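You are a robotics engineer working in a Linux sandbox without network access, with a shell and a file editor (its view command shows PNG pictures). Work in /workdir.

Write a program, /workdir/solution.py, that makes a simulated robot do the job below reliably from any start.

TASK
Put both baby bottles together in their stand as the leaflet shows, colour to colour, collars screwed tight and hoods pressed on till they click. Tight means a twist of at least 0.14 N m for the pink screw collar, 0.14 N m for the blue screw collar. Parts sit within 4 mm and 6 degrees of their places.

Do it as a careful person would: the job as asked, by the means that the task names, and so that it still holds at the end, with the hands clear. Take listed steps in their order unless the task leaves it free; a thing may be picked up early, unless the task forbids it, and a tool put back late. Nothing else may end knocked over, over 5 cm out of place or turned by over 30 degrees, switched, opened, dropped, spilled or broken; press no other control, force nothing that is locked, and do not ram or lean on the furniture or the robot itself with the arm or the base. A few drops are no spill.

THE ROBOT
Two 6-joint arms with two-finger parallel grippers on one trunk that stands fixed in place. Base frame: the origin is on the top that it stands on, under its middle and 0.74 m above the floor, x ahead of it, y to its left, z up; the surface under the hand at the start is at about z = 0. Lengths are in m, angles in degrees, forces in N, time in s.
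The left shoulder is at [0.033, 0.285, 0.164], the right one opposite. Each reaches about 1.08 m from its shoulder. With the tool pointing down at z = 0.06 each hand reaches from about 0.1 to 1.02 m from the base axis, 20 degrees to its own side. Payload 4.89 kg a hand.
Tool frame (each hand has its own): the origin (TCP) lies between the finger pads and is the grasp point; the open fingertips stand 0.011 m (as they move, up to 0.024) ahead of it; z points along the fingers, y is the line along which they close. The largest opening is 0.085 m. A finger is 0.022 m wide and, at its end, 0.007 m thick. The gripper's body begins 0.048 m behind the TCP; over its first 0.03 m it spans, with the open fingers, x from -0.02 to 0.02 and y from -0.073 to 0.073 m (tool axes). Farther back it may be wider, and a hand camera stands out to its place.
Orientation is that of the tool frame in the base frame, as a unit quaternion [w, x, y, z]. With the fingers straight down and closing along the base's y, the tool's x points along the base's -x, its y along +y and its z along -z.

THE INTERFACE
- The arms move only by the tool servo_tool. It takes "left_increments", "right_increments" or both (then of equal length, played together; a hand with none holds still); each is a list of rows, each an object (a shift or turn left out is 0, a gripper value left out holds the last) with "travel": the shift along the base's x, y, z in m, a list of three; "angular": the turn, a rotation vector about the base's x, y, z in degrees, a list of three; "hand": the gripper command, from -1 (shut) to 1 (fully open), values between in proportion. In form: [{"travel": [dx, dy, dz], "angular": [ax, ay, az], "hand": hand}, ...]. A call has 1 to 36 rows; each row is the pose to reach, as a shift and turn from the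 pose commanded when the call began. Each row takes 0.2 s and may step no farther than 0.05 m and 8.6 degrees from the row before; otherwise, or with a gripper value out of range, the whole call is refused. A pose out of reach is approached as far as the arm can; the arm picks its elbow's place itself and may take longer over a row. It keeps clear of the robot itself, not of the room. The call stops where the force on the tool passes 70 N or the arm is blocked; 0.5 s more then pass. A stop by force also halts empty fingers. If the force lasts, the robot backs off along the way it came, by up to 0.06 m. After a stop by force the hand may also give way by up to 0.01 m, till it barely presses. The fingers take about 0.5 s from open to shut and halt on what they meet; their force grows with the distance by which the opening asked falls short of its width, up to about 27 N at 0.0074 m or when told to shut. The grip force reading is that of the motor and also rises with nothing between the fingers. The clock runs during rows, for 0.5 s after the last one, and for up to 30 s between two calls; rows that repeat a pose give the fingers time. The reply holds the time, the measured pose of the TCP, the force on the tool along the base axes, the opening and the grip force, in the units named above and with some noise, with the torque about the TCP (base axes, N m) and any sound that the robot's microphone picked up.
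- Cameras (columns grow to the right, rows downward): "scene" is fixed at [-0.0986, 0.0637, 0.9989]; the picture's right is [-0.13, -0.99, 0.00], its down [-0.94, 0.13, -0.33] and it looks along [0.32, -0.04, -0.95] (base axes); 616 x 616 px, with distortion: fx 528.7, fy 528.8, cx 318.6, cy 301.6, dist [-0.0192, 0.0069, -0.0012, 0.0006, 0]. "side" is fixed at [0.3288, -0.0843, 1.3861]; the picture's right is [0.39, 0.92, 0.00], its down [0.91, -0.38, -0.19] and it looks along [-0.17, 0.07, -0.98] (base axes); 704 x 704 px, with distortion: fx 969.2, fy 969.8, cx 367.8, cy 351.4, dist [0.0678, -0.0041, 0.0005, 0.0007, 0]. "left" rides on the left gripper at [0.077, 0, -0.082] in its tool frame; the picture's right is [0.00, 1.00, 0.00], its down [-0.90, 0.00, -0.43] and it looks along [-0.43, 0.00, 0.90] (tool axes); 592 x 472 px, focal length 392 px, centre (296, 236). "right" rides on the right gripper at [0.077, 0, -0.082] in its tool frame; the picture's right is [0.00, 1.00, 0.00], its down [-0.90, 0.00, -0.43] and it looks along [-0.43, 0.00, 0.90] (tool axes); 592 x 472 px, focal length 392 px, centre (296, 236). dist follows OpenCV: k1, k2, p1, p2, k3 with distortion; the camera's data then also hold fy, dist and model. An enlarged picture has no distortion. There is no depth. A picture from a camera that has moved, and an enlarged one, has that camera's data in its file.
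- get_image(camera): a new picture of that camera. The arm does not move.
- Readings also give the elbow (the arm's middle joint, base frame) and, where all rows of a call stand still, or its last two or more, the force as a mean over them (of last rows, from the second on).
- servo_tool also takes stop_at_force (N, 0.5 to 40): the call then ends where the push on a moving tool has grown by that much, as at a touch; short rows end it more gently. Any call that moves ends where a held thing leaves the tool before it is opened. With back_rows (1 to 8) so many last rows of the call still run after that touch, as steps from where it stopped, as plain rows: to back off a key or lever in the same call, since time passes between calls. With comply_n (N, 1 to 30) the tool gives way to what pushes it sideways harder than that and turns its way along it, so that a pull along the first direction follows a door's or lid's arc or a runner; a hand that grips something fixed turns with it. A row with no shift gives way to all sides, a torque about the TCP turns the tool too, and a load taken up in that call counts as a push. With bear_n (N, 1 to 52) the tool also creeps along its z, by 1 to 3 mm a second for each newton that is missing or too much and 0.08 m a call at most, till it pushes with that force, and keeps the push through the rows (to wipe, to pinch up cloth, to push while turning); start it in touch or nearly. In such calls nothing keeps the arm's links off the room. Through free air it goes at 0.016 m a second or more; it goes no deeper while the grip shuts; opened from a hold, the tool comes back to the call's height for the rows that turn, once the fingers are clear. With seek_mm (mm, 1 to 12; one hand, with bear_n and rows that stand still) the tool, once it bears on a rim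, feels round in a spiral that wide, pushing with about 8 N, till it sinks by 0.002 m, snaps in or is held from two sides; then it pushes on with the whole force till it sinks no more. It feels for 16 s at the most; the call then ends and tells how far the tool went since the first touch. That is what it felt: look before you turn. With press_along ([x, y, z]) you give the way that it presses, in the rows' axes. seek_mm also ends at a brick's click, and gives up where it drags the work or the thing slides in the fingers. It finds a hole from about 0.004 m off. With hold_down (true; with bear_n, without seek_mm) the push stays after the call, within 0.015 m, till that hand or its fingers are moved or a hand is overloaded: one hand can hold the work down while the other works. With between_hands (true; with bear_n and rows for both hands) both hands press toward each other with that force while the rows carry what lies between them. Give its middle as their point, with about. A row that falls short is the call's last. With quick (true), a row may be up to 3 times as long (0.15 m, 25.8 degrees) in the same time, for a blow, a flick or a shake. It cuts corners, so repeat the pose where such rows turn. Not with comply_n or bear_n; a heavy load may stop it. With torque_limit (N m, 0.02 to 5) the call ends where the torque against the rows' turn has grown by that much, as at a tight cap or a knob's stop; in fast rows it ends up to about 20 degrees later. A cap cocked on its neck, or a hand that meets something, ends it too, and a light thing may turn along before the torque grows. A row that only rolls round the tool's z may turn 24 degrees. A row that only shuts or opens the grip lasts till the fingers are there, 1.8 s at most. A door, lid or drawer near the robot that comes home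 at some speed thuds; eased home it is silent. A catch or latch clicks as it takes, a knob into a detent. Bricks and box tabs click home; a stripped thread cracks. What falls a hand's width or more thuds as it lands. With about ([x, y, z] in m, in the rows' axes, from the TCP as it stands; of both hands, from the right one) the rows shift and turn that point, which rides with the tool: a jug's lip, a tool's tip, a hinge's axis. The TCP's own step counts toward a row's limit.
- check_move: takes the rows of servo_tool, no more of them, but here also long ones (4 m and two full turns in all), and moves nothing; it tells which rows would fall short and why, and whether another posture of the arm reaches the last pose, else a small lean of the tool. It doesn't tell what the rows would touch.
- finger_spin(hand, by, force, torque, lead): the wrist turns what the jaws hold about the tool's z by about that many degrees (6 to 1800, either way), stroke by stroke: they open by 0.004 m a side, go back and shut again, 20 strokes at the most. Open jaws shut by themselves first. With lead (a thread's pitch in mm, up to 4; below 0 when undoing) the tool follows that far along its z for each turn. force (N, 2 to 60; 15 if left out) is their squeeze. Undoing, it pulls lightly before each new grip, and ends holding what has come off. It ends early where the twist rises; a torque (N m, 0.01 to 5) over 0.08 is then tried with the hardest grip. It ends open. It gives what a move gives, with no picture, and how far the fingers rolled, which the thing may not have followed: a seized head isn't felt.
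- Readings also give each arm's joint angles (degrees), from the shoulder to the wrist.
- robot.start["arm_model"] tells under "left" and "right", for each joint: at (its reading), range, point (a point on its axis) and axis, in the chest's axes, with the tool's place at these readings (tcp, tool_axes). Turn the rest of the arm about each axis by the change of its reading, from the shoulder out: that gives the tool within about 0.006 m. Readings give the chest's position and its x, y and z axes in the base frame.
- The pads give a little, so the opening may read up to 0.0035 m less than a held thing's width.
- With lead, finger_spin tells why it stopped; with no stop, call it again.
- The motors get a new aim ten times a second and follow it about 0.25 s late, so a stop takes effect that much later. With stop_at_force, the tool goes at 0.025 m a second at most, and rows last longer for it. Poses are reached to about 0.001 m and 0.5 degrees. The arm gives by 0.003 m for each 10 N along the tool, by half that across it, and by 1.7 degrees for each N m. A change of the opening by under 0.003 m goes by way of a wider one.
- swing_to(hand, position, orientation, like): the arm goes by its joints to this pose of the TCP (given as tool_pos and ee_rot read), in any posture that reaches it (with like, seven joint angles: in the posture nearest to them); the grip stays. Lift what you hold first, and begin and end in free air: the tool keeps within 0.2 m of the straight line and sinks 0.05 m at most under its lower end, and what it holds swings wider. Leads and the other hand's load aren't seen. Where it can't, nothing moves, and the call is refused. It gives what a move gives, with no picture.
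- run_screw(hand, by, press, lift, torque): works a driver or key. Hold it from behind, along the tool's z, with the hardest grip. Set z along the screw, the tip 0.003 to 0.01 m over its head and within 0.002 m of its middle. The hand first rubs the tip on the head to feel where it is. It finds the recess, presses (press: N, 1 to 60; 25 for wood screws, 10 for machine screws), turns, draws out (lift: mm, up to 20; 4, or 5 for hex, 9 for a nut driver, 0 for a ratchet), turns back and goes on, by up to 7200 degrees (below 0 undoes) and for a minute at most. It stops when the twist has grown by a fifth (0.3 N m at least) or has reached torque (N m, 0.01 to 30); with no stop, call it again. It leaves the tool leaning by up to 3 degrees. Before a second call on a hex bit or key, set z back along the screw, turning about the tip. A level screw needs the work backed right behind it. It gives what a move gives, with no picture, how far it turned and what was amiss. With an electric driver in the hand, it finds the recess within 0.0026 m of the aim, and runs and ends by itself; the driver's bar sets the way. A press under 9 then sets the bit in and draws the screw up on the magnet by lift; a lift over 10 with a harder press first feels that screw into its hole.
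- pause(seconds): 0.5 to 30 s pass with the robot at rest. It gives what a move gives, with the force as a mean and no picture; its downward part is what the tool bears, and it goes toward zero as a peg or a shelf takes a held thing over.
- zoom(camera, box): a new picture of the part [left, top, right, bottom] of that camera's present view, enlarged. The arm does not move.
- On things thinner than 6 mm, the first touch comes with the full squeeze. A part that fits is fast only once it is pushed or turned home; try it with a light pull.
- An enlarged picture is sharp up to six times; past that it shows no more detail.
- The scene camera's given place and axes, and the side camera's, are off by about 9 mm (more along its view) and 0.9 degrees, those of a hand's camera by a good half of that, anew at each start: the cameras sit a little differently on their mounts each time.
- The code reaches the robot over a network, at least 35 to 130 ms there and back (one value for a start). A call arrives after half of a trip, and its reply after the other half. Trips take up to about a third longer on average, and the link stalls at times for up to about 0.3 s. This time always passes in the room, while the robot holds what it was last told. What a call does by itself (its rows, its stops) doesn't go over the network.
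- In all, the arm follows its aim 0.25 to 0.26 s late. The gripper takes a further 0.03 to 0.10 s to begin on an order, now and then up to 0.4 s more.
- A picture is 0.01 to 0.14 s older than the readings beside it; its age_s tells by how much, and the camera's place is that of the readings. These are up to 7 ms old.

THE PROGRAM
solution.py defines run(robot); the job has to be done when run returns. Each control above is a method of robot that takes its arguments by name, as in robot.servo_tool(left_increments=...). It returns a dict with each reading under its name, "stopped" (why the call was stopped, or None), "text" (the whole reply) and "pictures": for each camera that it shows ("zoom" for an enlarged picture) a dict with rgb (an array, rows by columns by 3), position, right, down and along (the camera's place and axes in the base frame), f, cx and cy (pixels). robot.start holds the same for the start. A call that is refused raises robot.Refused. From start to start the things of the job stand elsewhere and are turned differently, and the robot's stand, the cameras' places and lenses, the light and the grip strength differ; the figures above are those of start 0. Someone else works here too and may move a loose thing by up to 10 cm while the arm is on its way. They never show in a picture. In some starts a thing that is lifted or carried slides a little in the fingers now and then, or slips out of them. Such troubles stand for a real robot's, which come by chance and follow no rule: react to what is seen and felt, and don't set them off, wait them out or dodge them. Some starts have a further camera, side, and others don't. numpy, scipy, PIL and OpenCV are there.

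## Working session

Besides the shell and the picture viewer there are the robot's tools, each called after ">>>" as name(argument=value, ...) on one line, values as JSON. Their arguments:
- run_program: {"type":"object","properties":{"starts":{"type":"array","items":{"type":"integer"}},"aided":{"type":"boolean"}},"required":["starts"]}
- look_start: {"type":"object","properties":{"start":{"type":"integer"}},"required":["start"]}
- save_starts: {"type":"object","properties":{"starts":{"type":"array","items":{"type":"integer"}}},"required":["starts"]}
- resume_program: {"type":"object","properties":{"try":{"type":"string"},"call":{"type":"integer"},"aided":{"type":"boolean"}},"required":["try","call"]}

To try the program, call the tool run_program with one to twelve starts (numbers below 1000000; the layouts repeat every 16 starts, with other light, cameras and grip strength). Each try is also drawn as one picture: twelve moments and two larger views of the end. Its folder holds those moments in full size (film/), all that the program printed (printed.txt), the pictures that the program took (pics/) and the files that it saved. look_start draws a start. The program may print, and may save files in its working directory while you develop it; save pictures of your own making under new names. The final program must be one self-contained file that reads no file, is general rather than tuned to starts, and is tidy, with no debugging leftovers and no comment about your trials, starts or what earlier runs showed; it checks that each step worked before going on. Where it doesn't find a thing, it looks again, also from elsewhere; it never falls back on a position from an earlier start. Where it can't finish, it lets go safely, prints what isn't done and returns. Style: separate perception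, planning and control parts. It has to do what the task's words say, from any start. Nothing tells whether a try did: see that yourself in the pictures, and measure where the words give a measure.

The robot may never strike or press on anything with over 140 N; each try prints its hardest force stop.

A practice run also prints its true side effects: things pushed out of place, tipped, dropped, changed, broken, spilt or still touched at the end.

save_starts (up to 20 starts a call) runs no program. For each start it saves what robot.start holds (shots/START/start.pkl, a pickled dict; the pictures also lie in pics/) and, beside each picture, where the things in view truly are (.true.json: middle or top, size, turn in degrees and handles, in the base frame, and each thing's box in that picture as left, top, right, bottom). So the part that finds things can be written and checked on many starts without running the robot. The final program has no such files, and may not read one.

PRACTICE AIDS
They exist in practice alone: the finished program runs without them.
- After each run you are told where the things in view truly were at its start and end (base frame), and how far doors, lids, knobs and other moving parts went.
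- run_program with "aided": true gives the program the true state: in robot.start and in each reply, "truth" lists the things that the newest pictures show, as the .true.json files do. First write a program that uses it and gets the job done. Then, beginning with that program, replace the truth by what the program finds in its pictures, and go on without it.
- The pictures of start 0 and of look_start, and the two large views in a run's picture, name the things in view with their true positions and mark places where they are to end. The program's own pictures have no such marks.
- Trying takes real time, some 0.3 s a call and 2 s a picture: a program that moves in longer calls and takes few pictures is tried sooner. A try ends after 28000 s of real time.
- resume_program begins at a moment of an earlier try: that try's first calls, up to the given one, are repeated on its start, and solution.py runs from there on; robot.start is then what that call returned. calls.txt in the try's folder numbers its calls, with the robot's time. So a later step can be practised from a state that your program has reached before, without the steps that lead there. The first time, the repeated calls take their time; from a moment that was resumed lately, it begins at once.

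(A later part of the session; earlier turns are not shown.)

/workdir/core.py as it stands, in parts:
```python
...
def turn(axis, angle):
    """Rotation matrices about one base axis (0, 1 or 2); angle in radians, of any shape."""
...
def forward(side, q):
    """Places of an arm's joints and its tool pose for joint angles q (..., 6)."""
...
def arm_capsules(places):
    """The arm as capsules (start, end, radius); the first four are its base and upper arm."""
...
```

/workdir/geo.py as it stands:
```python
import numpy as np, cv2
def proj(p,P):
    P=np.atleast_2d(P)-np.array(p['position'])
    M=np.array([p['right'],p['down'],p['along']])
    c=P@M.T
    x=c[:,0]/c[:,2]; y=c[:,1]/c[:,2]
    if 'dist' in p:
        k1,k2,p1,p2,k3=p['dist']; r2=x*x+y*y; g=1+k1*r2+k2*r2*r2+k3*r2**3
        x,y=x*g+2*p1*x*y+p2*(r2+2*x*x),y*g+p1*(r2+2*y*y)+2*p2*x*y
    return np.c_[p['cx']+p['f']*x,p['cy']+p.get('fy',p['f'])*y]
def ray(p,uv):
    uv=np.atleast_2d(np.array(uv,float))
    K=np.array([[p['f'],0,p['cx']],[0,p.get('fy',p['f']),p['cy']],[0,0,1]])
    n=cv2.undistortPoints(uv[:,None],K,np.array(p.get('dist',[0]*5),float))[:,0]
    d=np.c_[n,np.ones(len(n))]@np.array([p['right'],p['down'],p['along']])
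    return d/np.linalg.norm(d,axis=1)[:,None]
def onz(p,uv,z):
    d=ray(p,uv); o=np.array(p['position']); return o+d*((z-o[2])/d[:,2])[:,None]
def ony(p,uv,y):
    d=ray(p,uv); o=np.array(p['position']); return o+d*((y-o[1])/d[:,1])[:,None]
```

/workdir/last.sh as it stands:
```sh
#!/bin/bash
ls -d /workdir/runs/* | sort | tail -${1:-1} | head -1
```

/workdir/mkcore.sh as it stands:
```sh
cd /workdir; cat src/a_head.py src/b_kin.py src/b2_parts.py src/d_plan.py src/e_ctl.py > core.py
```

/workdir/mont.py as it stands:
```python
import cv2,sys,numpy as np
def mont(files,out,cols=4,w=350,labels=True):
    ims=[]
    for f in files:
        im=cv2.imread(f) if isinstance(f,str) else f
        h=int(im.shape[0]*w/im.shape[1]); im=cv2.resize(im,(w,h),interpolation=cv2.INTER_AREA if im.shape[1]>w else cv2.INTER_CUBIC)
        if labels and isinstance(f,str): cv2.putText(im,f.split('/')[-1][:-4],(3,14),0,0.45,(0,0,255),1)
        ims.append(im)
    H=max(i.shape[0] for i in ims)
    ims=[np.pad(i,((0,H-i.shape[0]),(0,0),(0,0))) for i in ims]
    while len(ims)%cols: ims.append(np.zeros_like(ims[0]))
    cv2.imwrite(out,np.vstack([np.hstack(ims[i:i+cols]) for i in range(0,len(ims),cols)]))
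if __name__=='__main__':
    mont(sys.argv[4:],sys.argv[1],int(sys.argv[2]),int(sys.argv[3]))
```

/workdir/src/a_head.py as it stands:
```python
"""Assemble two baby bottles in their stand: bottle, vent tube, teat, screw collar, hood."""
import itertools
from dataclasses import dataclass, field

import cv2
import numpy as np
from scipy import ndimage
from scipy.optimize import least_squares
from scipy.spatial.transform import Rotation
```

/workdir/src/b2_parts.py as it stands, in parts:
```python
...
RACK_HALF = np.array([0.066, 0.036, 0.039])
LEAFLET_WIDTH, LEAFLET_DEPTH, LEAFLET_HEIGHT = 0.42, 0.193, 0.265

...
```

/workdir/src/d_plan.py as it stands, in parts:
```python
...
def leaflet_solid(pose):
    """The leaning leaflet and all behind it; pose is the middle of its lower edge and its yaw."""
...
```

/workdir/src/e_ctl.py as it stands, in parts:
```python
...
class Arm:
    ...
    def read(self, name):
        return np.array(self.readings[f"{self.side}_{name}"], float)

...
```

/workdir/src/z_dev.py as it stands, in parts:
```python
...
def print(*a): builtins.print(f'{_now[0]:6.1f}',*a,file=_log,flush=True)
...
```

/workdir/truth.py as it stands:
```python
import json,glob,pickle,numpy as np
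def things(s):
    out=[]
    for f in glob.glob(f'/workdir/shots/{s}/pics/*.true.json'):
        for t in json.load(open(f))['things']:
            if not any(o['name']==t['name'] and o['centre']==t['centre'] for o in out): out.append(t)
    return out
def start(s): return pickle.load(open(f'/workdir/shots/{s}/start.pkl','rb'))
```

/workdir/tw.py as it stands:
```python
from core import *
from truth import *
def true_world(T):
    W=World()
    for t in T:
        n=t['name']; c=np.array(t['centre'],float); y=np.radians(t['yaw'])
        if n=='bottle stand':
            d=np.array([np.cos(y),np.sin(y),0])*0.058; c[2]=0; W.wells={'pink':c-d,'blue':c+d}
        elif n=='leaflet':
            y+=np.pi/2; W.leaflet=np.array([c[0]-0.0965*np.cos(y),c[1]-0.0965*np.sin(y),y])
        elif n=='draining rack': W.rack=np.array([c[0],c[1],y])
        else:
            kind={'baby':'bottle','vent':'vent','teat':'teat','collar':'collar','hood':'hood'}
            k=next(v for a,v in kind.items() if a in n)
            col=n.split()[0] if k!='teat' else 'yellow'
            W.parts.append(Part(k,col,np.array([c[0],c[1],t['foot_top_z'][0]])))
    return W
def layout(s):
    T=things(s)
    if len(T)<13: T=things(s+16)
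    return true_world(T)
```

```bash
cd /workdir && cut -c1-200 $(./last.sh)/log.txt
```

```text
  50.0 take pink bottle [ 0.29  -0.265  0.   ] right 10.0 [ 0.  0. -1.] [0. 0. 1.] 0.01995711729471072
  54.2    located pink bottle [ 0.29  -0.265  0.   ] 0
  63.0    in hand pink bottle [-0.6  0.2  0.5] tilt 0 w 0.0565
  66.4    in hand pink bottle [ 0.2 -0.2 -0.2] tilt 0 w 0.0565
  72.7 bottle (1, 0) 1 [ 0.6  0.  -0.2] [ 0.1 -0.6  0.2] 0.0565
  76.3 bottle (1, 0) 2 [ 2.5  0.1 24.9] [-0.8  0.3  0. ] 0.0565
  81.0 bottle (0, 1) 1 [-0.2  1.   0.1] [0.  0.  0.5] 0.0565
  84.7 bottle (0, 1) 2 [ 0.3  2.2 24.5] [ 0.3 -0.6  0.6] 0.0565
  89.3 bottle (-1, 0) 1 [-1.4  0.4  2.2] [-1.  -0.1 -0.7] 0.0565
  92.9 bottle (-1, 0) 2 [-1.7 -0.5 24.5] [ 0.5 -0.7 -1.1] 0.0565
  97.7 bottle (0, -1) 1 [-0.5 -0.8  0. ] [ 0.6 -1.1  1. ] 0.0565
 101.4 bottle (0, -1) 2 [-0.4 -1.2 24.2] [0.  0.3 0. ] 0.0565
 102.4    in hand pink bottle [ 0.6  0.  -0.1] tilt 0 w 0.0565
 106.3 put pink bottle off by [ 0.4 -0.2  0. ] None
 109.2    located pink bottle [0.204 0.001 0.01 ] 0
 109.2 take blue bottle [0.138 0.156 0.   ] left -40.0 [ 0.  0. -1.] [0. 0. 1.] 0.018442159536187264
 116.1    located blue bottle [0.138 0.156 0.   ] 0
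 124.8    in hand blue bottle [0.4 0.3 1.6] tilt 0 w 0.0577
 133.9    in hand blue bottle [ 0.  -0.3 -0.9] tilt 0 w 0.0577
 139.0 put blue bottle off by [ 2.6 -0.8 25.8] None
 140.4   bear [ 2.1 -0.5 25.4] [-3.5 -0.4  5.2] [-0.06  0.17  0.07] None
 145.0   # 85 the left tool went since the first touch: [-0.0021, 0.0, -0.0245] / stopped in row 2 (left hand): it sank and bears again, or is held from two sides; the commanded pose is now the measur
 145.0   seek [ 0.  -0.5  0.9] [0.  0.2 0.4] [-0.02  0.02  0.01] None
 145.0    in hand blue bottle [ 0.2 -0.4  0.9] tilt 1 w 0.0577
 148.0    located blue bottle [ 0.177 -0.11   0.01 ] 0
 148.0 take green vent [0.247 0.243 0.016] left -10.0 [ 0.  0. -1.] [0. 0. 1.] 0.017740721731213816
 153.3    located green vent [0.247 0.243 0.016] 0
 161.7    in hand green vent [-0.5 -0.   0.6] tilt 0 w 0.0169
 164.5    in hand green vent [-0.3 -0.1 -0.1] tilt 0 w 0.0169
 172.8 vent (1, 0) 1 [ 0.9  0.6 -0.1] [0.3 0.1 0.4] 0.0169
 176.7 vent (1, 0) 2 [ 1.7 -0.3 -0.1] [-0.1  0.4  0.6] 0.0169
 180.6 vent (1, 0) 3 [ 2.8 -0.2 -0. ] [-0.4  0.2  0.7] 0.0169
 184.2 vent (1, 0) 4 [ 5.3 -0.9  5.5] [-1.4 -1.1 -0.4] 0.0169
 188.1 vent (0, 1) 1 [-0.7  1.2 -0.1] [0.  0.4 2.9] 0.0169
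 192.0 vent (0, 1) 2 [-0.3  2.1 -0.3] [-0.1  0.7  1.1] 0.0169
 195.9 vent (0, 1) 3 [-0.1  2.5 -0.3] [-0.1  0.1 -0.3] 0.0169
 199.9 vent (0, 1) 4 [ 0.3  3.6 -0.3] [-0.5 -0.9  0.9] 0.0169
 203.5 vent (0, 1) 6 [-0.5  6.5  5.4] [ 0.3 -0.6  0.9] 0.0169
 207.4 vent (-1, 0) 1 [ 0.1 -0.1 -0.3] [1.2 0.4 1. ] 0.0169
 211.4 vent (-1, 0) 2 [-2.  -0.6 -0.5] [ 0.2 -0.3  0.1] 0.0164
 215.3 vent (-1, 0) 3 [-2.1 -0.6 -0.6] [1.1 0.1 0.1] 0.0164
 218.9 vent (-1, 0) 4 [-4.3 -0.6  5.2] [-0.3 -0.3  0.6] 0.0164
 222.8 vent (0, -1) 1 [-0.1 -1.  -0.7] [ 0.5  0.4 -0.5] 0.0164
 226.7 vent (0, -1) 2 [ 0.4 -2.6 -0.3] [-1.4  0.   0.2] 0.0164
 230.3 vent (0, -1) 3 [-0.3 -2.6  4.9] [-0.4  0.2 -0.2] 0.0164
 231.4    in hand green vent [-1.3 -0.4 -0.8] tilt 3 w 0.0164
 234.4 put green vent off by [ 0.9 -0.4  0.3] None
 237.3    located green vent [0.205 0.001 0.064] 0
 237.3 take green vent [0.231 0.318 0.016] left -20.0 [ 0.1736  0.     -0.9848] [0. 0. 1.] 0.016681808810322492
 242.4    located green vent [0.231 0.318 0.016] 0
 250.6    in hand green vent [-1.1  0.1 -0.2] tilt 0 w 0.0168
 254.7    in hand green vent [0.5 0.4 0.5] tilt 1 w 0.0168
 262.8 put green vent off by [3.3 0.6 5.3] None
 264.2   bear [ 3.5 -0.3  5. ] [0.4 0.8 5.4] [ 0.07 -0.08  0.03] None
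 281.1   # 173 the left tool went since the first touch: [-0.0016, -0.0048, -0.0063]
 281.1   seek [ 1.7 -5.1 -0.9] [1.1 1.6 7.7] [ 0.04 -0.05  0.  ] None
 281.1    in hand green vent [ 1.8 -0.2 -1.6] tilt 3 w 0.0168
 284.6    located green vent [ 0.175 -0.111  0.064] 0
 284.6 take yellow teat [0.11   0.253  0.0005] left -90.0 [ 0.342   0.     -0.9397] [ 0.     -0.342   0.9397] 0.01565231611898824
 290.3    located yellow teat [0.11   0.253  0.0005] 0
 298.4    in hand yellow teat [-0.4  0.4 -1.3] tilt 0 w 0.0344
 301.7    in hand yellow teat [-0.1 -0.3  0.5] tilt 0 w 0.0344
 306.8 teat (1, 0) 1 [ 0.7 -0.4 10.2] [-0.2  0.9  0.8] 0.0344
 310.4 teat (0, 1) 1 [-0.5  2.3 11.1] [ 0.8 -1.   0.1] 0.0344
 314.5 teat (-1, 0) 1 [ 0.4 -0.8 -0.5] [ 0.3 -0.6  0.7] 0.0339
 318.0 teat (-1, 0) 2 [-2.  -0.   9.7] [ 0.5 -0.2  0.7] 0.0339
 322.1 teat (0, -1) 1 [ 0.4 -1.1 -0.7] [-0.2  0.1  1.3] 0.0339
 325.7 teat (0, -1) 2 [-0.  -2.1  9.8] [-0.7 -0.3 -0.3] 0.0339
 326.8    in hand yellow teat [-1.2  0.4 -0.7] tilt 5 w 0.0339
 329.8 put yellow teat off by [ 0.2 -0.5  0.8] None
 332.7    located yellow teat [0.205  0.001  0.1345] 0
 332.7 take yellow teat [0.006  0.288  0.0005] left 59.99999999999999 [-0.5    0.    -0.866] [-0.25  -0.433  0.866] 0.013583114134191282
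 339.7    located yellow teat [0.006  0.288  0.0005] 0
 348.2    in hand yellow teat [-0.6  0.3  0.9] tilt 0 w 0.0354
 354.1    in hand yellow teat [-2.2 -2.2  4.4] tilt 8 w 0.0336
 358.9 put yellow teat off by [ 3.9  0.  15.7] None
 360.4   bear [ 4.  -0.3 15.3] [-0.4  0.8  6.9] [-0.05  0.02 -0.03] None
 371.4   # 231 the left tool went since the first touch: [-0.0048, -0.0004, -0.013] / stopped in row 2 (left hand): it sank and bears again, or is held from two sides; the commanded pose is now the me
 371.4   seek [-1.1 -0.9  2.4] [-0.3 -0.9  0.9] [ 0.    0.01 -0.04] None
 371.4    in hand yellow teat [-0.1  0.   0. ] tilt 8 w 0.0336
 374.5    located yellow teat [ 0.177  -0.111   0.1345] 0
 374.5 take pink collar [0.003 0.107 0.   ] left -59.99999999999999 [-0.1736  0.     -0.9848] [0. 0. 1.] 0.017175131497750247
 380.4    located pink collar [0.003 0.107 0.   ] 0
 388.9    in hand pink collar [-0.4 -0.2  0.6] tilt 0 w 0.0549
 396.5    in hand pink collar [-0.4  0.1  0.6] tilt 1 w 0.0549
 403.9 collar (1, 0) 1 [1.  1.  5.3] [-0.6  0.8 -0.8] 0.0549
 408.0 collar (0, 1) 1 [0.1 0.2 0.2] [-0.5  0.   0.7] 0.0549
 409.0   JUMP 255 pink baby bottle [0.205, 0.002, 0.071] -> [0.205, 0.001, 0.087] tilt 1 hand dist 0.10
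 412.1   JUMP 257 pink baby bottle [0.204, 0.003, 0.087] -> [0.204, 0.003, 0.071] tilt 0 hand dist 0.07
 412.1 collar (0, 1) 2 [-0.3  1.4  0.1] [ 1.4 -0.1  0.5] 0.0549
 413.1   JUMP 258 pink baby bottle [0.204, 0.003, 0.071] -> [0.204, 0.003, 0.086] tilt 0 hand dist 0.10
 415.8   JUMP 260 pink baby bottle [0.204, 0.004, 0.087] -> [0.204, 0.004, 0.079] tilt 0 hand dist 0.07
 415.8 collar (0, 1) 3 [-0.4  2.8  8. ] [-0.5 -2.5 -1. ] 0.0549
 416.8   JUMP 261 pink baby bottle [0.204, 0.004, 0.079] -> [0.205, 0.004, 0.086] tilt 0 hand dist 0.09
 419.7   JUMP 263 pink baby bottle [0.204, 0.003, 0.086] -> [0.205, 0.003, 0.071] tilt 1 hand dist 0.07
 419.7 collar (-1, 0) 1 [-0.7  0.7  0.3] [0.  0.4 0.4] 0.0549
 420.8   JUMP 264 pink baby bottle [0.205, 0.003, 0.071] -> [0.204, 0.002, 0.087] tilt 0 hand dist 0.10
 423.9   JUMP 266 pink baby bottle [0.204, 0.002, 0.087] -> [0.204, 0.002, 0.071] tilt 0 hand dist 0.07
 423.9 collar (-1, 0) 2 [-0.7  0.5  0.2] [ 0.9 -0.1  0.2] 0.0549
 424.9   JUMP 267 pink baby bottle [0.204, 0.002, 0.071] -> [0.204, 0.002, 0.087] tilt 0 hand dist 0.10
 427.9   JUMP 269 pink baby bottle [0.203, 0.003, 0.087] -> [0.203, 0.003, 0.071] tilt 1 hand dist 0.07
 427.9 collar (-1, 0) 3 [-2.5  0.9  0.4] [1.6 0.8 0.7] 0.0549
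 429.0   JUMP 270 pink baby bottle [0.203, 0.003, 0.071] -> [0.203, 0.002, 0.087] tilt 0 hand dist 0.10
 432.1   JUMP 272 pink baby bottle [0.202, 0.002, 0.087] -> [0.202, 0.002, 0.071] tilt 0 hand dist 0.07
 432.1 collar (-1, 0) 4 [-2.5  0.6  0.4] [1.  0.  0.6] 0.0549
 433.1   JUMP 273 pink baby bottle [0.202, 0.002, 0.071] -> [0.202, 0.002, 0.086] tilt 1 hand dist 0.10
 436.2   JUMP 275 pink baby bottle [0.201, 0.002, 0.087] -> [0.201, 0.002, 0.071] tilt 1 hand dist 0.07
 436.2 collar (-1, 0) 6 [-4.7  1.   0.3] [1.6 0.3 0.6] 0.0549
 437.2   JUMP 276 pink baby bottle [0.201, 0.002, 0.071] -> [0.201, 0.002, 0.087] tilt 1 hand dist 0.10
 440.2   JUMP 278 pink baby bottle [0.203, 0.001, 0.087] -> [0.203, 0.002, 0.072] tilt 1 hand dist 0.07
 440.2 collar (0, -1) 1 [-0.7 -0.6  0.3] [0.1 0.1 0.8] 0.0549
 441.3   JUMP 279 pink baby bottle [0.203, 0.002, 0.072] -> [0.203, 0.003, 0.087] tilt 2 hand dist 0.10
 444.3   JUMP 281 pink baby bottle [0.204, 0.001, 0.087] -> [0.203, 0.001, 0.072] tilt 2 hand dist 0.07
 444.3 collar (0, -1) 2 [-0.1 -1.6  0.6] [-0.1  0.4  0.9] 0.0545
 445.3   JUMP 282 pink baby bottle [0.203, 0.001, 0.072] -> [0.203, 0.002, 0.088] tilt 2 hand dist 0.10
 448.3   JUMP 284 pink baby bottle [0.203, 0.001, 0.088] -> [0.203, 0.001, 0.072] tilt 2 hand dist 0.07
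 448.3 collar (0, -1) 3 [ 0.5 -2.7  1. ] [-0.7  1.   1.1] 0.0545
 449.4   JUMP 285 pink baby bottle [0.203, 0.001, 0.072] -> [0.203, 0.0, 0.088] tilt 2 hand dist 0.10
 452.4   JUMP 287 pink baby bottle [0.203, 0.0, 0.087] -> [0.203, 0.0, 0.072] tilt 3 hand dist 0.07
 452.4 collar (0, -1) 4 [ 0.1 -3.7  1.1] [0.2 0.8 0.9] 0.0545
 453.4   JUMP 288 pink baby bottle [0.203, 0.0, 0.072] -> [0.203, 0.001, 0.088] tilt 2 hand dist 0.10
 456.4   JUMP 290 pink baby bottle [0.203, 0.0, 0.087] -> [0.202, -0.001, 0.072] tilt 3 hand dist 0.07
 456.4 collar (0, -1) 6 [-0.5 -4.8  0.7] [0.3 0.5 1.4] 0.0545
 457.5   JUMP 291 pink baby bottle [0.202, -0.001, 0.072] -> [0.203, -0.001, 0.088] tilt 3 hand dist 0.10
 457.5    in hand pink collar [ 0.2  0.3 -1. ] tilt 3 w 0.0545
 460.6   JUMP 294 pink baby bottle [0.203, 0.002, 0.088] -> [0.203, 0.002, 0.072] tilt 2 hand dist 0.06
 460.6 put pink collar off by [-0.6 -0.5  0.5] None
 463.4    located pink collar [0.202 0.003 0.127] 0
 463.4 take blue collar [ 0.022 -0.104  0.   ] right 59.99999999999999 [-0.1736  0.     -0.9848] [-0.0868 -0.1504  0.9848] 0.016843161580500556
 472.0    located blue collar [ 0.022 -0.104  0.   ] 0
 480.7    in hand blue collar [-0.9 -0.2  1.1] tilt 0 w 0.0564
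 487.9    in hand blue collar [-0.3  0.5  1.1] tilt 0 w 0.0564
 495.4 put blue collar off by [3.3 0.3 6.5] None
 496.8   bear [ 3.  -0.5  3.2] [ 0.2  0.2 -1. ] [0.01 0.05 0.01] None
 514.3   # 315 the right tool went since the first touch: [0.0023, -0.0034, -0.0018]
 514.3   seek [ 5.3 -2.9 -1.8] [-2.9  3.9  7.4] [0.33 0.26 0.03] None
 514.3    in hand blue collar [-0.2 -0.1 -2.8] tilt 2 w 0.0564
 517.8    located blue collar [ 0.176 -0.112  0.127] 0
 517.8 screw pink left [0.204  0.0038 0.0881] [-0.6424 -0.7656 -0.0349] [80. 20.] 0.017171989598696362
 534.2 hold 0.0559 [ 0.13 -0.01  0.15]
 540.1    located pink collar [0.202 0.002 0.127] 0
 547.5 stroke 60.098792567282125 [-0.03 -0.02  0.02] [ 0.   0.1 -0.3] None
 553.1 stroke 120.47206103537609 [ 0.03  0.   -0.02] [-0.3 -0.2  0.8] None
 559.2 stroke 180.30986899743286 [0.   0.01 0.01] [ 0.6 -1.7  0.9] None
 564.8 stroke 240.7064982788128 [ 0.03  0.02 -0.03] [ 0.5 -1.5  0.5] None
 570.4 stroke 300.6414711699289 [ 0.05 -0.01 -0.01] [-0.5  2.7  0.4] None
 576.0 stroke 361.00227773653864 [-0.02  0.   -0.01] [-0.3  0.   0.4] None
 581.5 stroke 421.2145108946486 [0.02 0.04 0.01] [-1.1 -0.2  2.9] None
 587.4 stroke 481.0887769029326 [-0.02  0.01 -0.01] [-1.5  0.5  0.2] None
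 594.3 stroke 541.3011093138426 [ 0.02 -0.01  0.01] [-0.3  0.5  0.1] None
 601.3 stroke 601.7238909695358 [0.   0.01 0.04] [-1.  -0.1  2.5] None
 606.9 stroke 662.0848110921811 [0.01 0.02 0.04] [-0.5  0.   2.1] None
 612.5   # 376 stopped in row 6 (right hand): the torque grew by the amount asked; the commanded pose is now the measured one
 612.5 stroke 705.9053189348856 [ 0.01  0.03 -0.15] [ 0.1  0.1 -0.3] stopped in row 6 (right hand): the torque grew by the amount asked; the commanded pose is now the measured one
 614.8     [np.float64(-0.15), np.float64(-0.17), np.float64(-0.17)]
 614.8    twist -0.16333333333333333
 618.3     [np.float64(0.23), np.float64(0.19), np.float64(0.2)]
 618.3    twist 0.2066666666666667
 621.8     [np.float64(0.06), np.float64(0.02), np.float64(0.0)]
 621.8    twist 0.02666666666666667
 625.5     [np.float64(-0.03), np.float64(-0.03), np.float64(-0.04)]
 625.5    twist -0.03333333333333333
 629.0     [np.float64(0.37), np.float64(0.45), np.float64(0.19)]
 629.0    twist 0.33666666666666667
 631.9    located pink collar [0.202 0.002 0.119] 0
 638.4 screw blue left [ 0.1774 -0.114   0.0629] [-0.4755  0.8236 -0.309 ] [150.  90.] 0.013212640965092982
 658.8   # 400 the left forearm leant on something, up to 9 N
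 665.1 hold 0.0569 [ 0.   -0.08  0.34]
 679.2    located blue collar [ 0.176 -0.111  0.127] 0
 686.2 stroke 60.365785113315766 [-0.05  0.01  0.04] [-0.3  0.3  2.9] None
 692.5 stroke 120.41550011189847 [-0.02  0.    0.02] [-0.4  1.1  1.2] None
 698.7 stroke 180.4946727876581 [ 0.01  0.03 -0.01] [ 0.1 -1.1  2.9] None
 704.9 stroke 240.30078085139652 [-0.01  0.02  0.01] [ 0.2 -0.7  0.2] None
 711.0 stroke 300.5932876169072 [-0.07  0.04  0.06] [-0.1  1.3  4.7] None
 717.5 stroke 360.87198647621705 [-0.02  0.02  0.01] [-0.3 -1.2  2.8] None
 723.7 stroke 421.09956026694675 [ 0.   -0.02  0.02] [-0.8 -0.2  3.2] None
 729.2 stroke 481.3046439738196 [-0.06  0.02 -0.01] [-1.1 -0.8  3.2] None
 734.9 stroke 541.5695228389509 [-0.06 -0.01  0.03] [-0.7 -0.2  2.9] None
 741.0 stroke 601.2970829824875 [ 0.01 -0.01 -0.02] [-0.1  0.1  0.3] None
 746.7 stroke 661.5618689245769 [-0.04  0.01  0.01] [-0.5 -1.4  1.6] None
 752.0   # 455 stopped in row 5 (right hand): the torque grew by the amount asked; the commanded pose is now the measured one
 752.0 stroke 695.8576875942422 [ 0.    0.   -0.18] [-0.6  0.2  0.1] stopped in row 5 (right hand): the torque grew by the amount asked; the commanded pose is now the measured one
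 754.3     [np.float64(-0.18), np.float64(-0.19), np.float64(-0.15)]
 754.3    twist -0.17333333333333334
 757.8     [np.float64(0.18), np.float64(0.16), np.float64(0.22)]
 757.8    twist 0.18666666666666665
 761.3     [np.float64(0.23), np.float64(0.21), np.float64(0.19)]
 761.3    twist 0.21
 764.9     [np.float64(0.25), np.float64(0.2), np.float64(0.19)]
 764.9    twist 0.21333333333333335
 768.4     [np.float64(0.31), np.float64(0.23), np.float64(0.27)]
 768.4    twist 0.27
 771.9     [np.float64(0.81), np.float64(0.83), np.float64(0.76)]
 771.9    twist 0.8000000000000002
 774.8    located blue collar [ 0.176 -0.11   0.119] 0
 791.6 take pink hood [ 0.156  -0.228   0.0005] right 59.99999999999999 [ 0.1736  0.     -0.9848] [0. 0. 1.] 0.01516785761650249
 806.0   JUMP 481 leaflet [0.472, -0.163, 0.133] -> [0.483, -0.16, 0.133] tilt 0 hand dist 0.32
 814.5   JUMP 484 pink bottle hood [0.156, -0.228, 0.026] -> [0.099, -0.24, 0.026] tilt 0 hand dist 0.07
 814.5   JUMP 485 pink bottle hood [0.099, -0.24, 0.026] -> [0.083, -0.243, 0.026] tilt 0 hand dist 0.09
 814.5    located pink hood [ 0.083  -0.243   0.0005] 0
 814.5 take pink hood [ 0.083  -0.243   0.0005] right 100.0 [ 0.342   0.     -0.9397] [0. 0. 1.] 0.015580186629728484
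 819.6    located pink hood [ 0.083  -0.243   0.0005] 0
 828.3    in hand pink hood [-0.3 -0.1  0.4] tilt 1 w 0.0537
 831.8    in hand pink hood [0.2 0.2 0.2] tilt 1 w 0.0537
 838.7   # 500 heard: snap / stopped in row 7 (right hand): the force on the tool changed by as much as was asked; the commanded pose now lies on the row's line, as far along as the tool got
 838.7 put pink hood off by [-0.1  1.  -0.1] snap
 841.6    located pink hood [0.201  0.002  0.1405] 0
 841.6 take blue hood [ 0.22   -0.394   0.0005] left -140.0 [-0.1736  0.     -0.9848] [0. 0. 1.] 0.014470337249786417
 862.1    located blue hood [ 0.22   -0.394   0.0005] 0
 870.7    in hand blue hood [-0.1 -0.1  0.2] tilt 0 w 0.0531
 882.9    in hand blue hood [-0.2  0.4  1.2] tilt 1 w 0.0531
 889.7 put blue hood off by [ 3.5 -0.8  4.5] None
 891.1   bear [ 3.4 -0.6  4.3] [ 0.3 -0.3  4.5] [ 0.03  0.12 -0.03] None
 908.0   # 523 the left tool went since the first touch: [-0.0033, 0.0044, 0.0007]
 908.0   seek [0.  4.1 5.3] [-0.2 -2.1  8.5] [-0.15  0.17  0.06] None
 908.0    in hand blue hood [ 0.  -1.  -1.2] tilt 1 w 0.0531
 909.2   JUMP 525 green vent tube [0.172, -0.108, 0.107] -> [0.176, -0.112, 0.106] tilt 0 hand dist 0.08
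 909.2    in hand blue hood [ 0.1  0.1 -1.2] tilt 1 w 0.0531
 912.4   # 528 heard: snap / stopped in row 7 (left hand): the force on the tool changed by as much as was asked; the commanded pose now lies on the row's line, as far along as the tool got
 912.4 put blue hood off by [ 0.3 -0.4  0.6] snap
 915.3    located blue hood [ 0.176  -0.111   0.1405] 0
 922.6 real 2081.713182926178 cpu 52.727594968
```

```bash
cd /workdir && sed -n 392,404p runs/017_start3/calls.txt; ls runs/017_start3/film; sh mkcore.sh; cat > t1.py <<'E'
from tw import *
np.set_printoptions(precision=4,suppress=True,linewidth=200)
P=pickle.load(open('runs/017_start3/pics.pkl','rb'))
for p in P:
    if 380<p['n']<470: print(p['n'],p['tag'],p['cam'],p['rd']['left_joint angles'],p['rd']['right_joint angles'],[ (t['centre'],t['yaw']) for t in p['truth'] if t['name']=='leaflet'])
print([t for t in P[0]['truth'] if t['name']=='leaflet'])
E
python3 t1.py
```

```text
392 631.9 s servo_tool
393 632.0 s get_image
394 635.3 s servo_tool
395 636.7 s servo_tool
396 638.4 s servo_tool
397 641.0 s servo_tool
398 642.0 s servo_tool
399 653.9 s servo_tool
400 658.8 s servo_tool
401 658.9 s get_image
402 662.2 s servo_tool
403 663.9 s servo_tool
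404 665.1 s pause
00_0s.png
01_43s.png
02_78s.png
03_104s.png
04_153s.png
05_213s.png
06_297s.png
07_414s.png
08_573s.png
09_675s.png
10_789s.png
11_923s.png
393 ('locate', 'pink collar', 'pink') right [17.0, 24.5, 0.0, 130.0, 69.8, 23.2, 4.8] [53.8, -6.1, 0.0, 115.6, 109.6, 89.9, 31.5] [([0.469, -0.161, 0.133], -99.0)]
401 ('target', 'blue') left [62.2, 69.0, 0.0, 30.7, 27.6, 87.8, 0.6] [-19.7, -14.9, 0.0, 104.8, 89.9, 90.1, -19.7] [([0.472, -0.163, 0.133], -98.0)]
408 ('locate', 'blue collar', 'blue') right [62.3, 59.1, 0.0, 53.3, 40.3, 87.6, 0.6] [45.8, -25.0, 0.0, 128.8, 103.9, 89.9, -104.4] [([0.472, -0.163, 0.133], -98.0)]
[{'name': 'leaflet', 'centre': [0.469, -0.161, 0.133], 'size': [0.42, 0.193, 0.265], 'yaw': -99.0, 'tilt': 0, 'foot_top_z': [0.0, 0.265]}]
```

View /workdir/runs/017_start3/film.png

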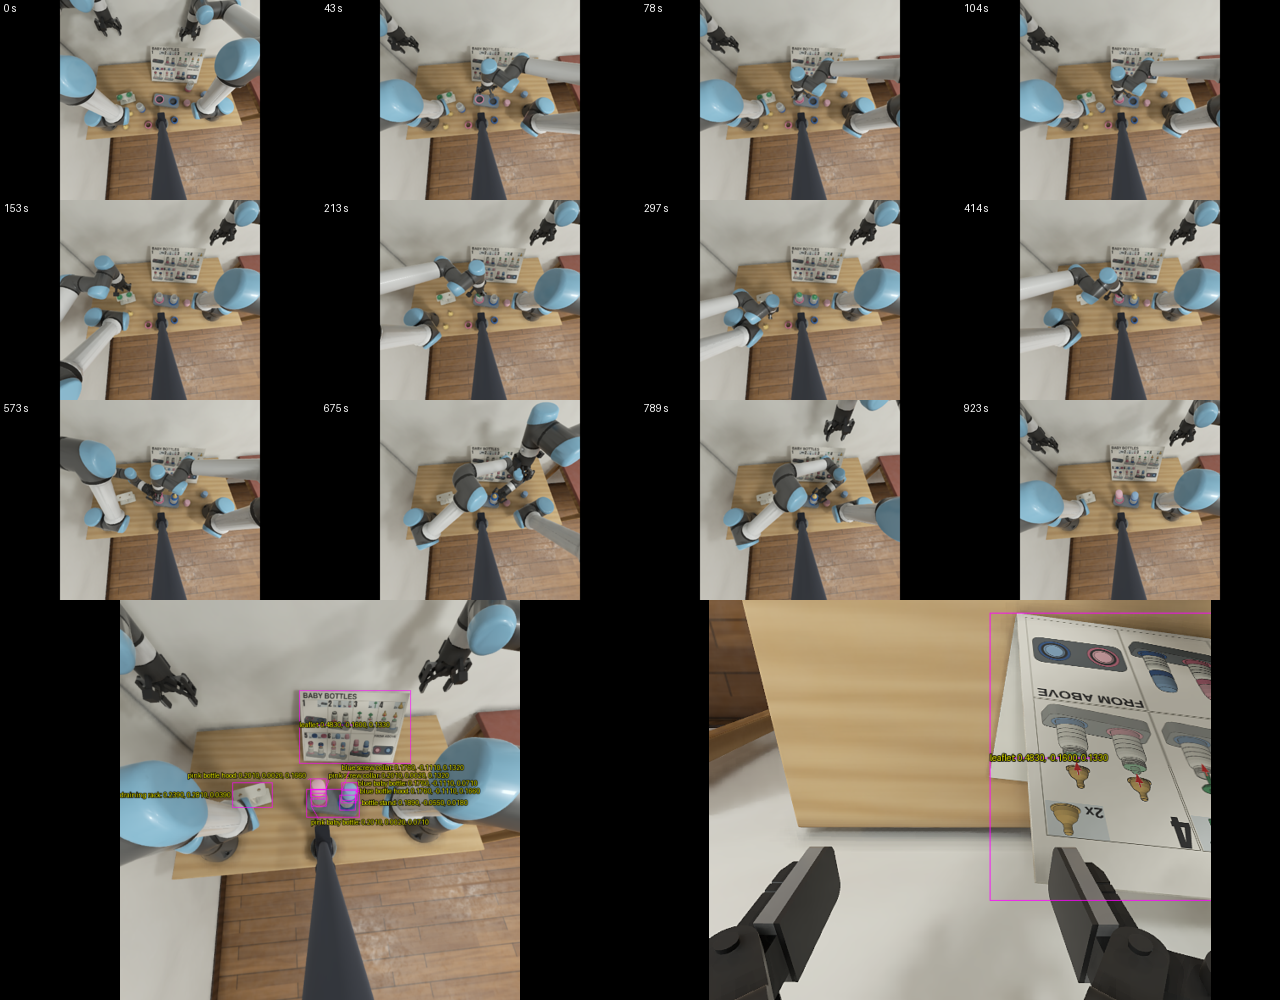

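```bash
cd /workdir && cat > t1.py <<'E'
from tw import *
np.set_printoptions(precision=4,suppress=True,linewidth=200)
P=pickle.load(open('runs/017_start3/pics.pkl','rb'))
W=true_world(P[0]['truth']); print(W.leaflet)
L=leaflet_solid(W.leaflet)
for q in ([62.2,69,30.7,27.6,87.8,0.6],[62.3,59.1,53.3,40.3,87.6,0.6]):
    pl=forward('left',np.radians(q))
    print({k:v for k,v in pl.items() if k!='rot'})
    for s,e,r in arm_capsules(pl):
        pts=np.linspace(s,e,30); d=L(pts)-r; print(round(d.min(),3),pts[d.argmin()])
E
python3 t1.py; grep -n "leaflet" runs/017_start3/log.txt | head; python3 -c "
import json,glob
for f in sorted(glob.glob('runs/017_start3/pics/*.json'))[:1]: print(open(f).read()[:1500])"
```

```text
[ 0.3737 -0.1459 -0.1571]
{'shoulder': array([0.06 , 0.42 , 0.164]), 'aside': array([0.8846, 0.4664, 0.    ]), 'elbow': array([0.245 , 0.069 , 0.3163]), 'wrist': array([ 0.4253, -0.2728,  0.2503]), 'bend': array([ 0.3067, -0.3353,  0.2503]), 'hand': array([ 0.3211, -0.3625,  0.1551]), 'tcp': array([ 0.2055, -0.1632,  0.0808])}
0.433 [ 0.06   0.42  -0.006]
0.436 [0.06  0.42  0.164]
0.351 [0.123  0.0047 0.3163]
0.264 [0.2318 0.062  0.3163]
0.052 [ 0.4191 -0.276   0.2503]
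0.036 [ 0.4385 -0.2658  0.2503]
0.062 [ 0.3211 -0.3625  0.1551]
0.057 [ 0.333  -0.383   0.1628]
{'shoulder': array([0.06 , 0.42 , 0.164]), 'aside': array([0.8854, 0.4648, 0.    ]), 'elbow': array([0.2295, 0.0971, 0.3823]), 'wrist': array([ 0.398 , -0.2238,  0.2329]), 'bend': array([ 0.2793, -0.2861,  0.2329]), 'hand': array([ 0.2936, -0.3133,  0.1377]), 'tcp': array([ 0.1777, -0.1143,  0.0634])}
0.433 [ 0.06   0.42  -0.006]
0.436 [0.06  0.42  0.164]
0.406 [0.1073 0.033  0.3823]
0.319 [0.2162 0.0901 0.3823]
0.069 [ 0.3918 -0.227   0.2329]
0.054 [ 0.4113 -0.2168  0.2329]
0.08 [ 0.2936 -0.3133  0.1377]
0.075 [ 0.3056 -0.3338  0.1454]
197: 806.0   JUMP 481 leaflet [0.472, -0.163, 0.133] -> [0.483, -0.16, 0.133] tilt 0 hand dist 0.32
{"position": [0.503, 0.2806, 0.4389], "right": [-0.0003, 1.0, 0.0008], "down": [0.9034, -0.0001, 0.4288], "along": [0.4288, 0.0008, -0.9034], "f": 392.2, "cx": 296.0, "cy": 236.0, "age_s": 0.025}
```

View /workdir/runs/017_start3/film/09_675s.png

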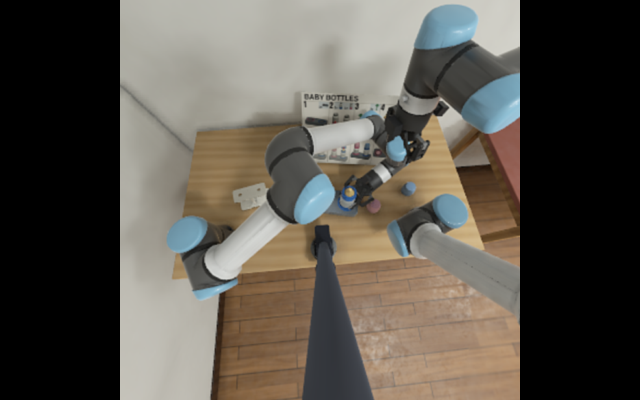

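```bash
cd /workdir && cat > t1.py <<'E'
from tw import *
from geo import *
from mont import mont
ims=[]
for s in (3,5,10):
    st=start(s); W=layout(s)
    R=turn(2,W.leaflet[2]); o=np.array([*W.leaflet[:2],0])
    C=np.array([[0,-.21,0],[0,.21,0],[.193,.21,.265],[.193,-.21,.265]])@R.T+o
    B=np.array([[0,-.21,0],[0,.21,0],[.193,.21,0],[.193,-.21,0]])@R.T+o
    for c in ('left','right'):
        p=st['pictures'][c]; im=cv2.cvtColor(p['rgb'],cv2.COLOR_RGB2BGR).copy()
        cv2.polylines(im,[np.int32(proj(p,C))],True,(0,0,255),1); cv2.polylines(im,[np.int32(proj(p,B))],True,(255,0,0),1); ims.append(im)
mont(ims,'view/m.png',2,592)
E
python3 t1.py
```

```text
(no output)
```

View /workdir/view/m.png

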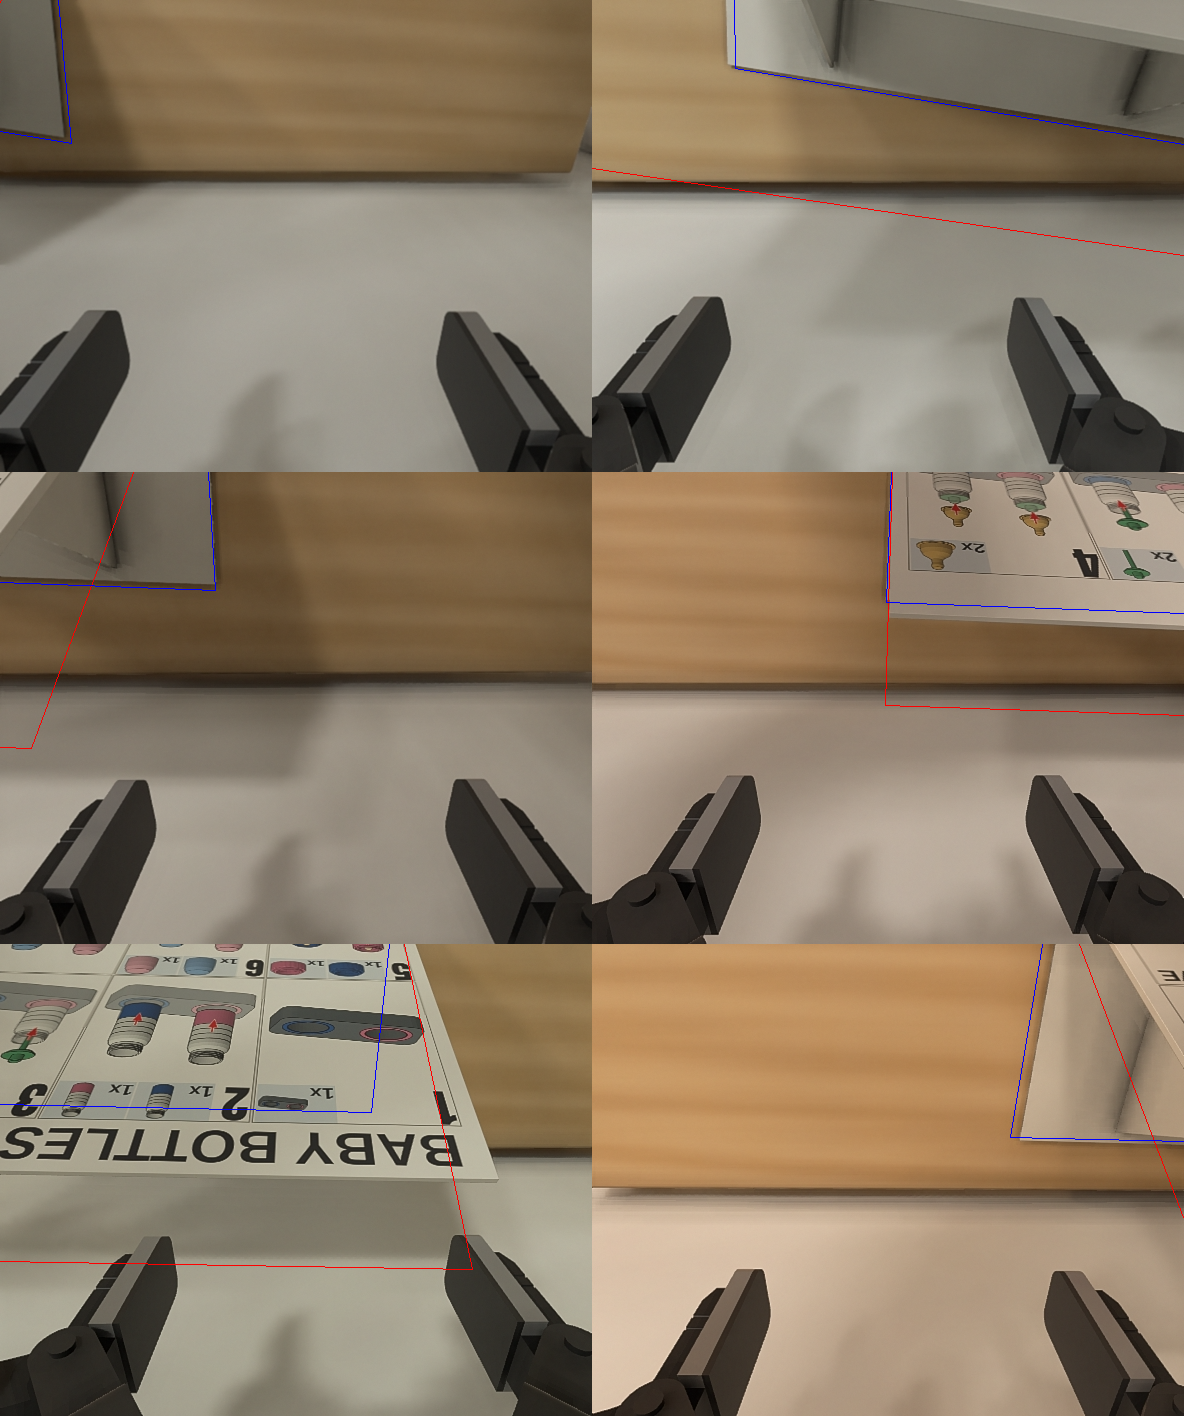

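```bash
cd /workdir && cat > t1.py <<'E'
from tw import *
from geo import *
np.set_printoptions(precision=4,suppress=True,linewidth=200)
for s,c,uv in ((10,'left',[(496,230),(497,237),(0,224)]),(5,'right',[(299,141),(299,148),(591,152)])):
    st=start(s); W=layout(s)
    R=turn(2,W.leaflet[2]); o=np.array([*W.leaflet[:2],0])
    print((onz(st['pictures'][c],uv,0.265)-o)@R)
E
python3 t1.py
```

```text
[[0.1448 0.2096 0.265 ]
 [0.1479 0.2107 0.265 ]
 [0.1459 0.0083 0.265 ]]
[[ 0.1489 -0.209   0.265 ]
 [ 0.1519 -0.2089  0.265 ]
 [ 0.1494 -0.0822  0.265 ]]
```

```bash
cd /workdir && python3 - <<'E'
import re
s=open('src/b2_parts.py').read()
s=s.replace("LEAFLET_WIDTH, LEAFLET_DEPTH, LEAFLET_HEIGHT = 0.42, 0.193, 0.265","LEAFLET_WIDTH, LEAFLET_DEPTH, LEAFLET_HEIGHT = 0.42, 0.146, 0.265")
open('src/b2_parts.py','w').write(s)
E
sh mkcore.sh; cat feas2.py | head -40; python3 mont.py view/m.png 3 520 $(ls runs/017_start3/pics/*.png | sed -n 5,13p)
```

```text
from tw import *
np.set_printoptions(precision=3,suppress=True,linewidth=200)
YAWS=np.radians(np.arange(-180,180,5)); SY=np.radians(np.arange(-180,180,10))
for s in range(16):
    W=layout(s); W.parts=[p for p in W.parts if p.kind=='hood']
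    for c in COLOURS:
        for k in ORDER[:4]: W.parts.append(Part(k,c,W.wells[c]+SHAPES[k].seat*UP,well=c))
    out=[]
    for c in COLOURS:
        w=W.wells[c]; sol=W.solids(W.stack(c))
        for side in SIDES:
            C=[]
            for lean in (-80,-70,-60,-50,60,70,80,90):
                for z in (0.06,0.075,0.09):
                    R=tool_rotation(YAWS,np.radians(lean)+0*YAWS); p=w+z*UP-0.004*R[:,:,2]
                    q=inverse(side,np.array([p-d*R[:,:,2] for d in (0,0.03,0.06)]),R)
                    g=Body(side,q,0.08).gap_to_room(sol).min(0)
                    C+=[(g[i],lean,z,np.degrees(YAWS[i]),q[0,i]) for i in np.nonzero(g>0.006)[0]]
            sb=Body(other(side),inverse(other(side),w+0.149*UP,tool_rotation(SY,0*SY)),0.068); g0=sb.gap_to_room(sol)
            best=(-1,0)
            for g,lean,z,yaw,q in C[::max(1,len(C)//150)]:
                gg=np.minimum(g0,sb.gap_to_arm(q)+0.008)
                win=np.min([np.roll(gg,k) for k in range(-3,4)],0); sc=min(g,win.max())
                if sc>best[0]: best=(sc,lean,z,yaw,int((gg>0.006).sum())*10)
            out.append(f'{c[0]}{side[0]} n{len(C)} '+(f'{best[0]*1000:.0f}mm l{best[1]} z{best[2]} y{best[3]:.0f} r{best[4]}' if len(best)>2 else '-'))
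    print(s,' | '.join(out))
```

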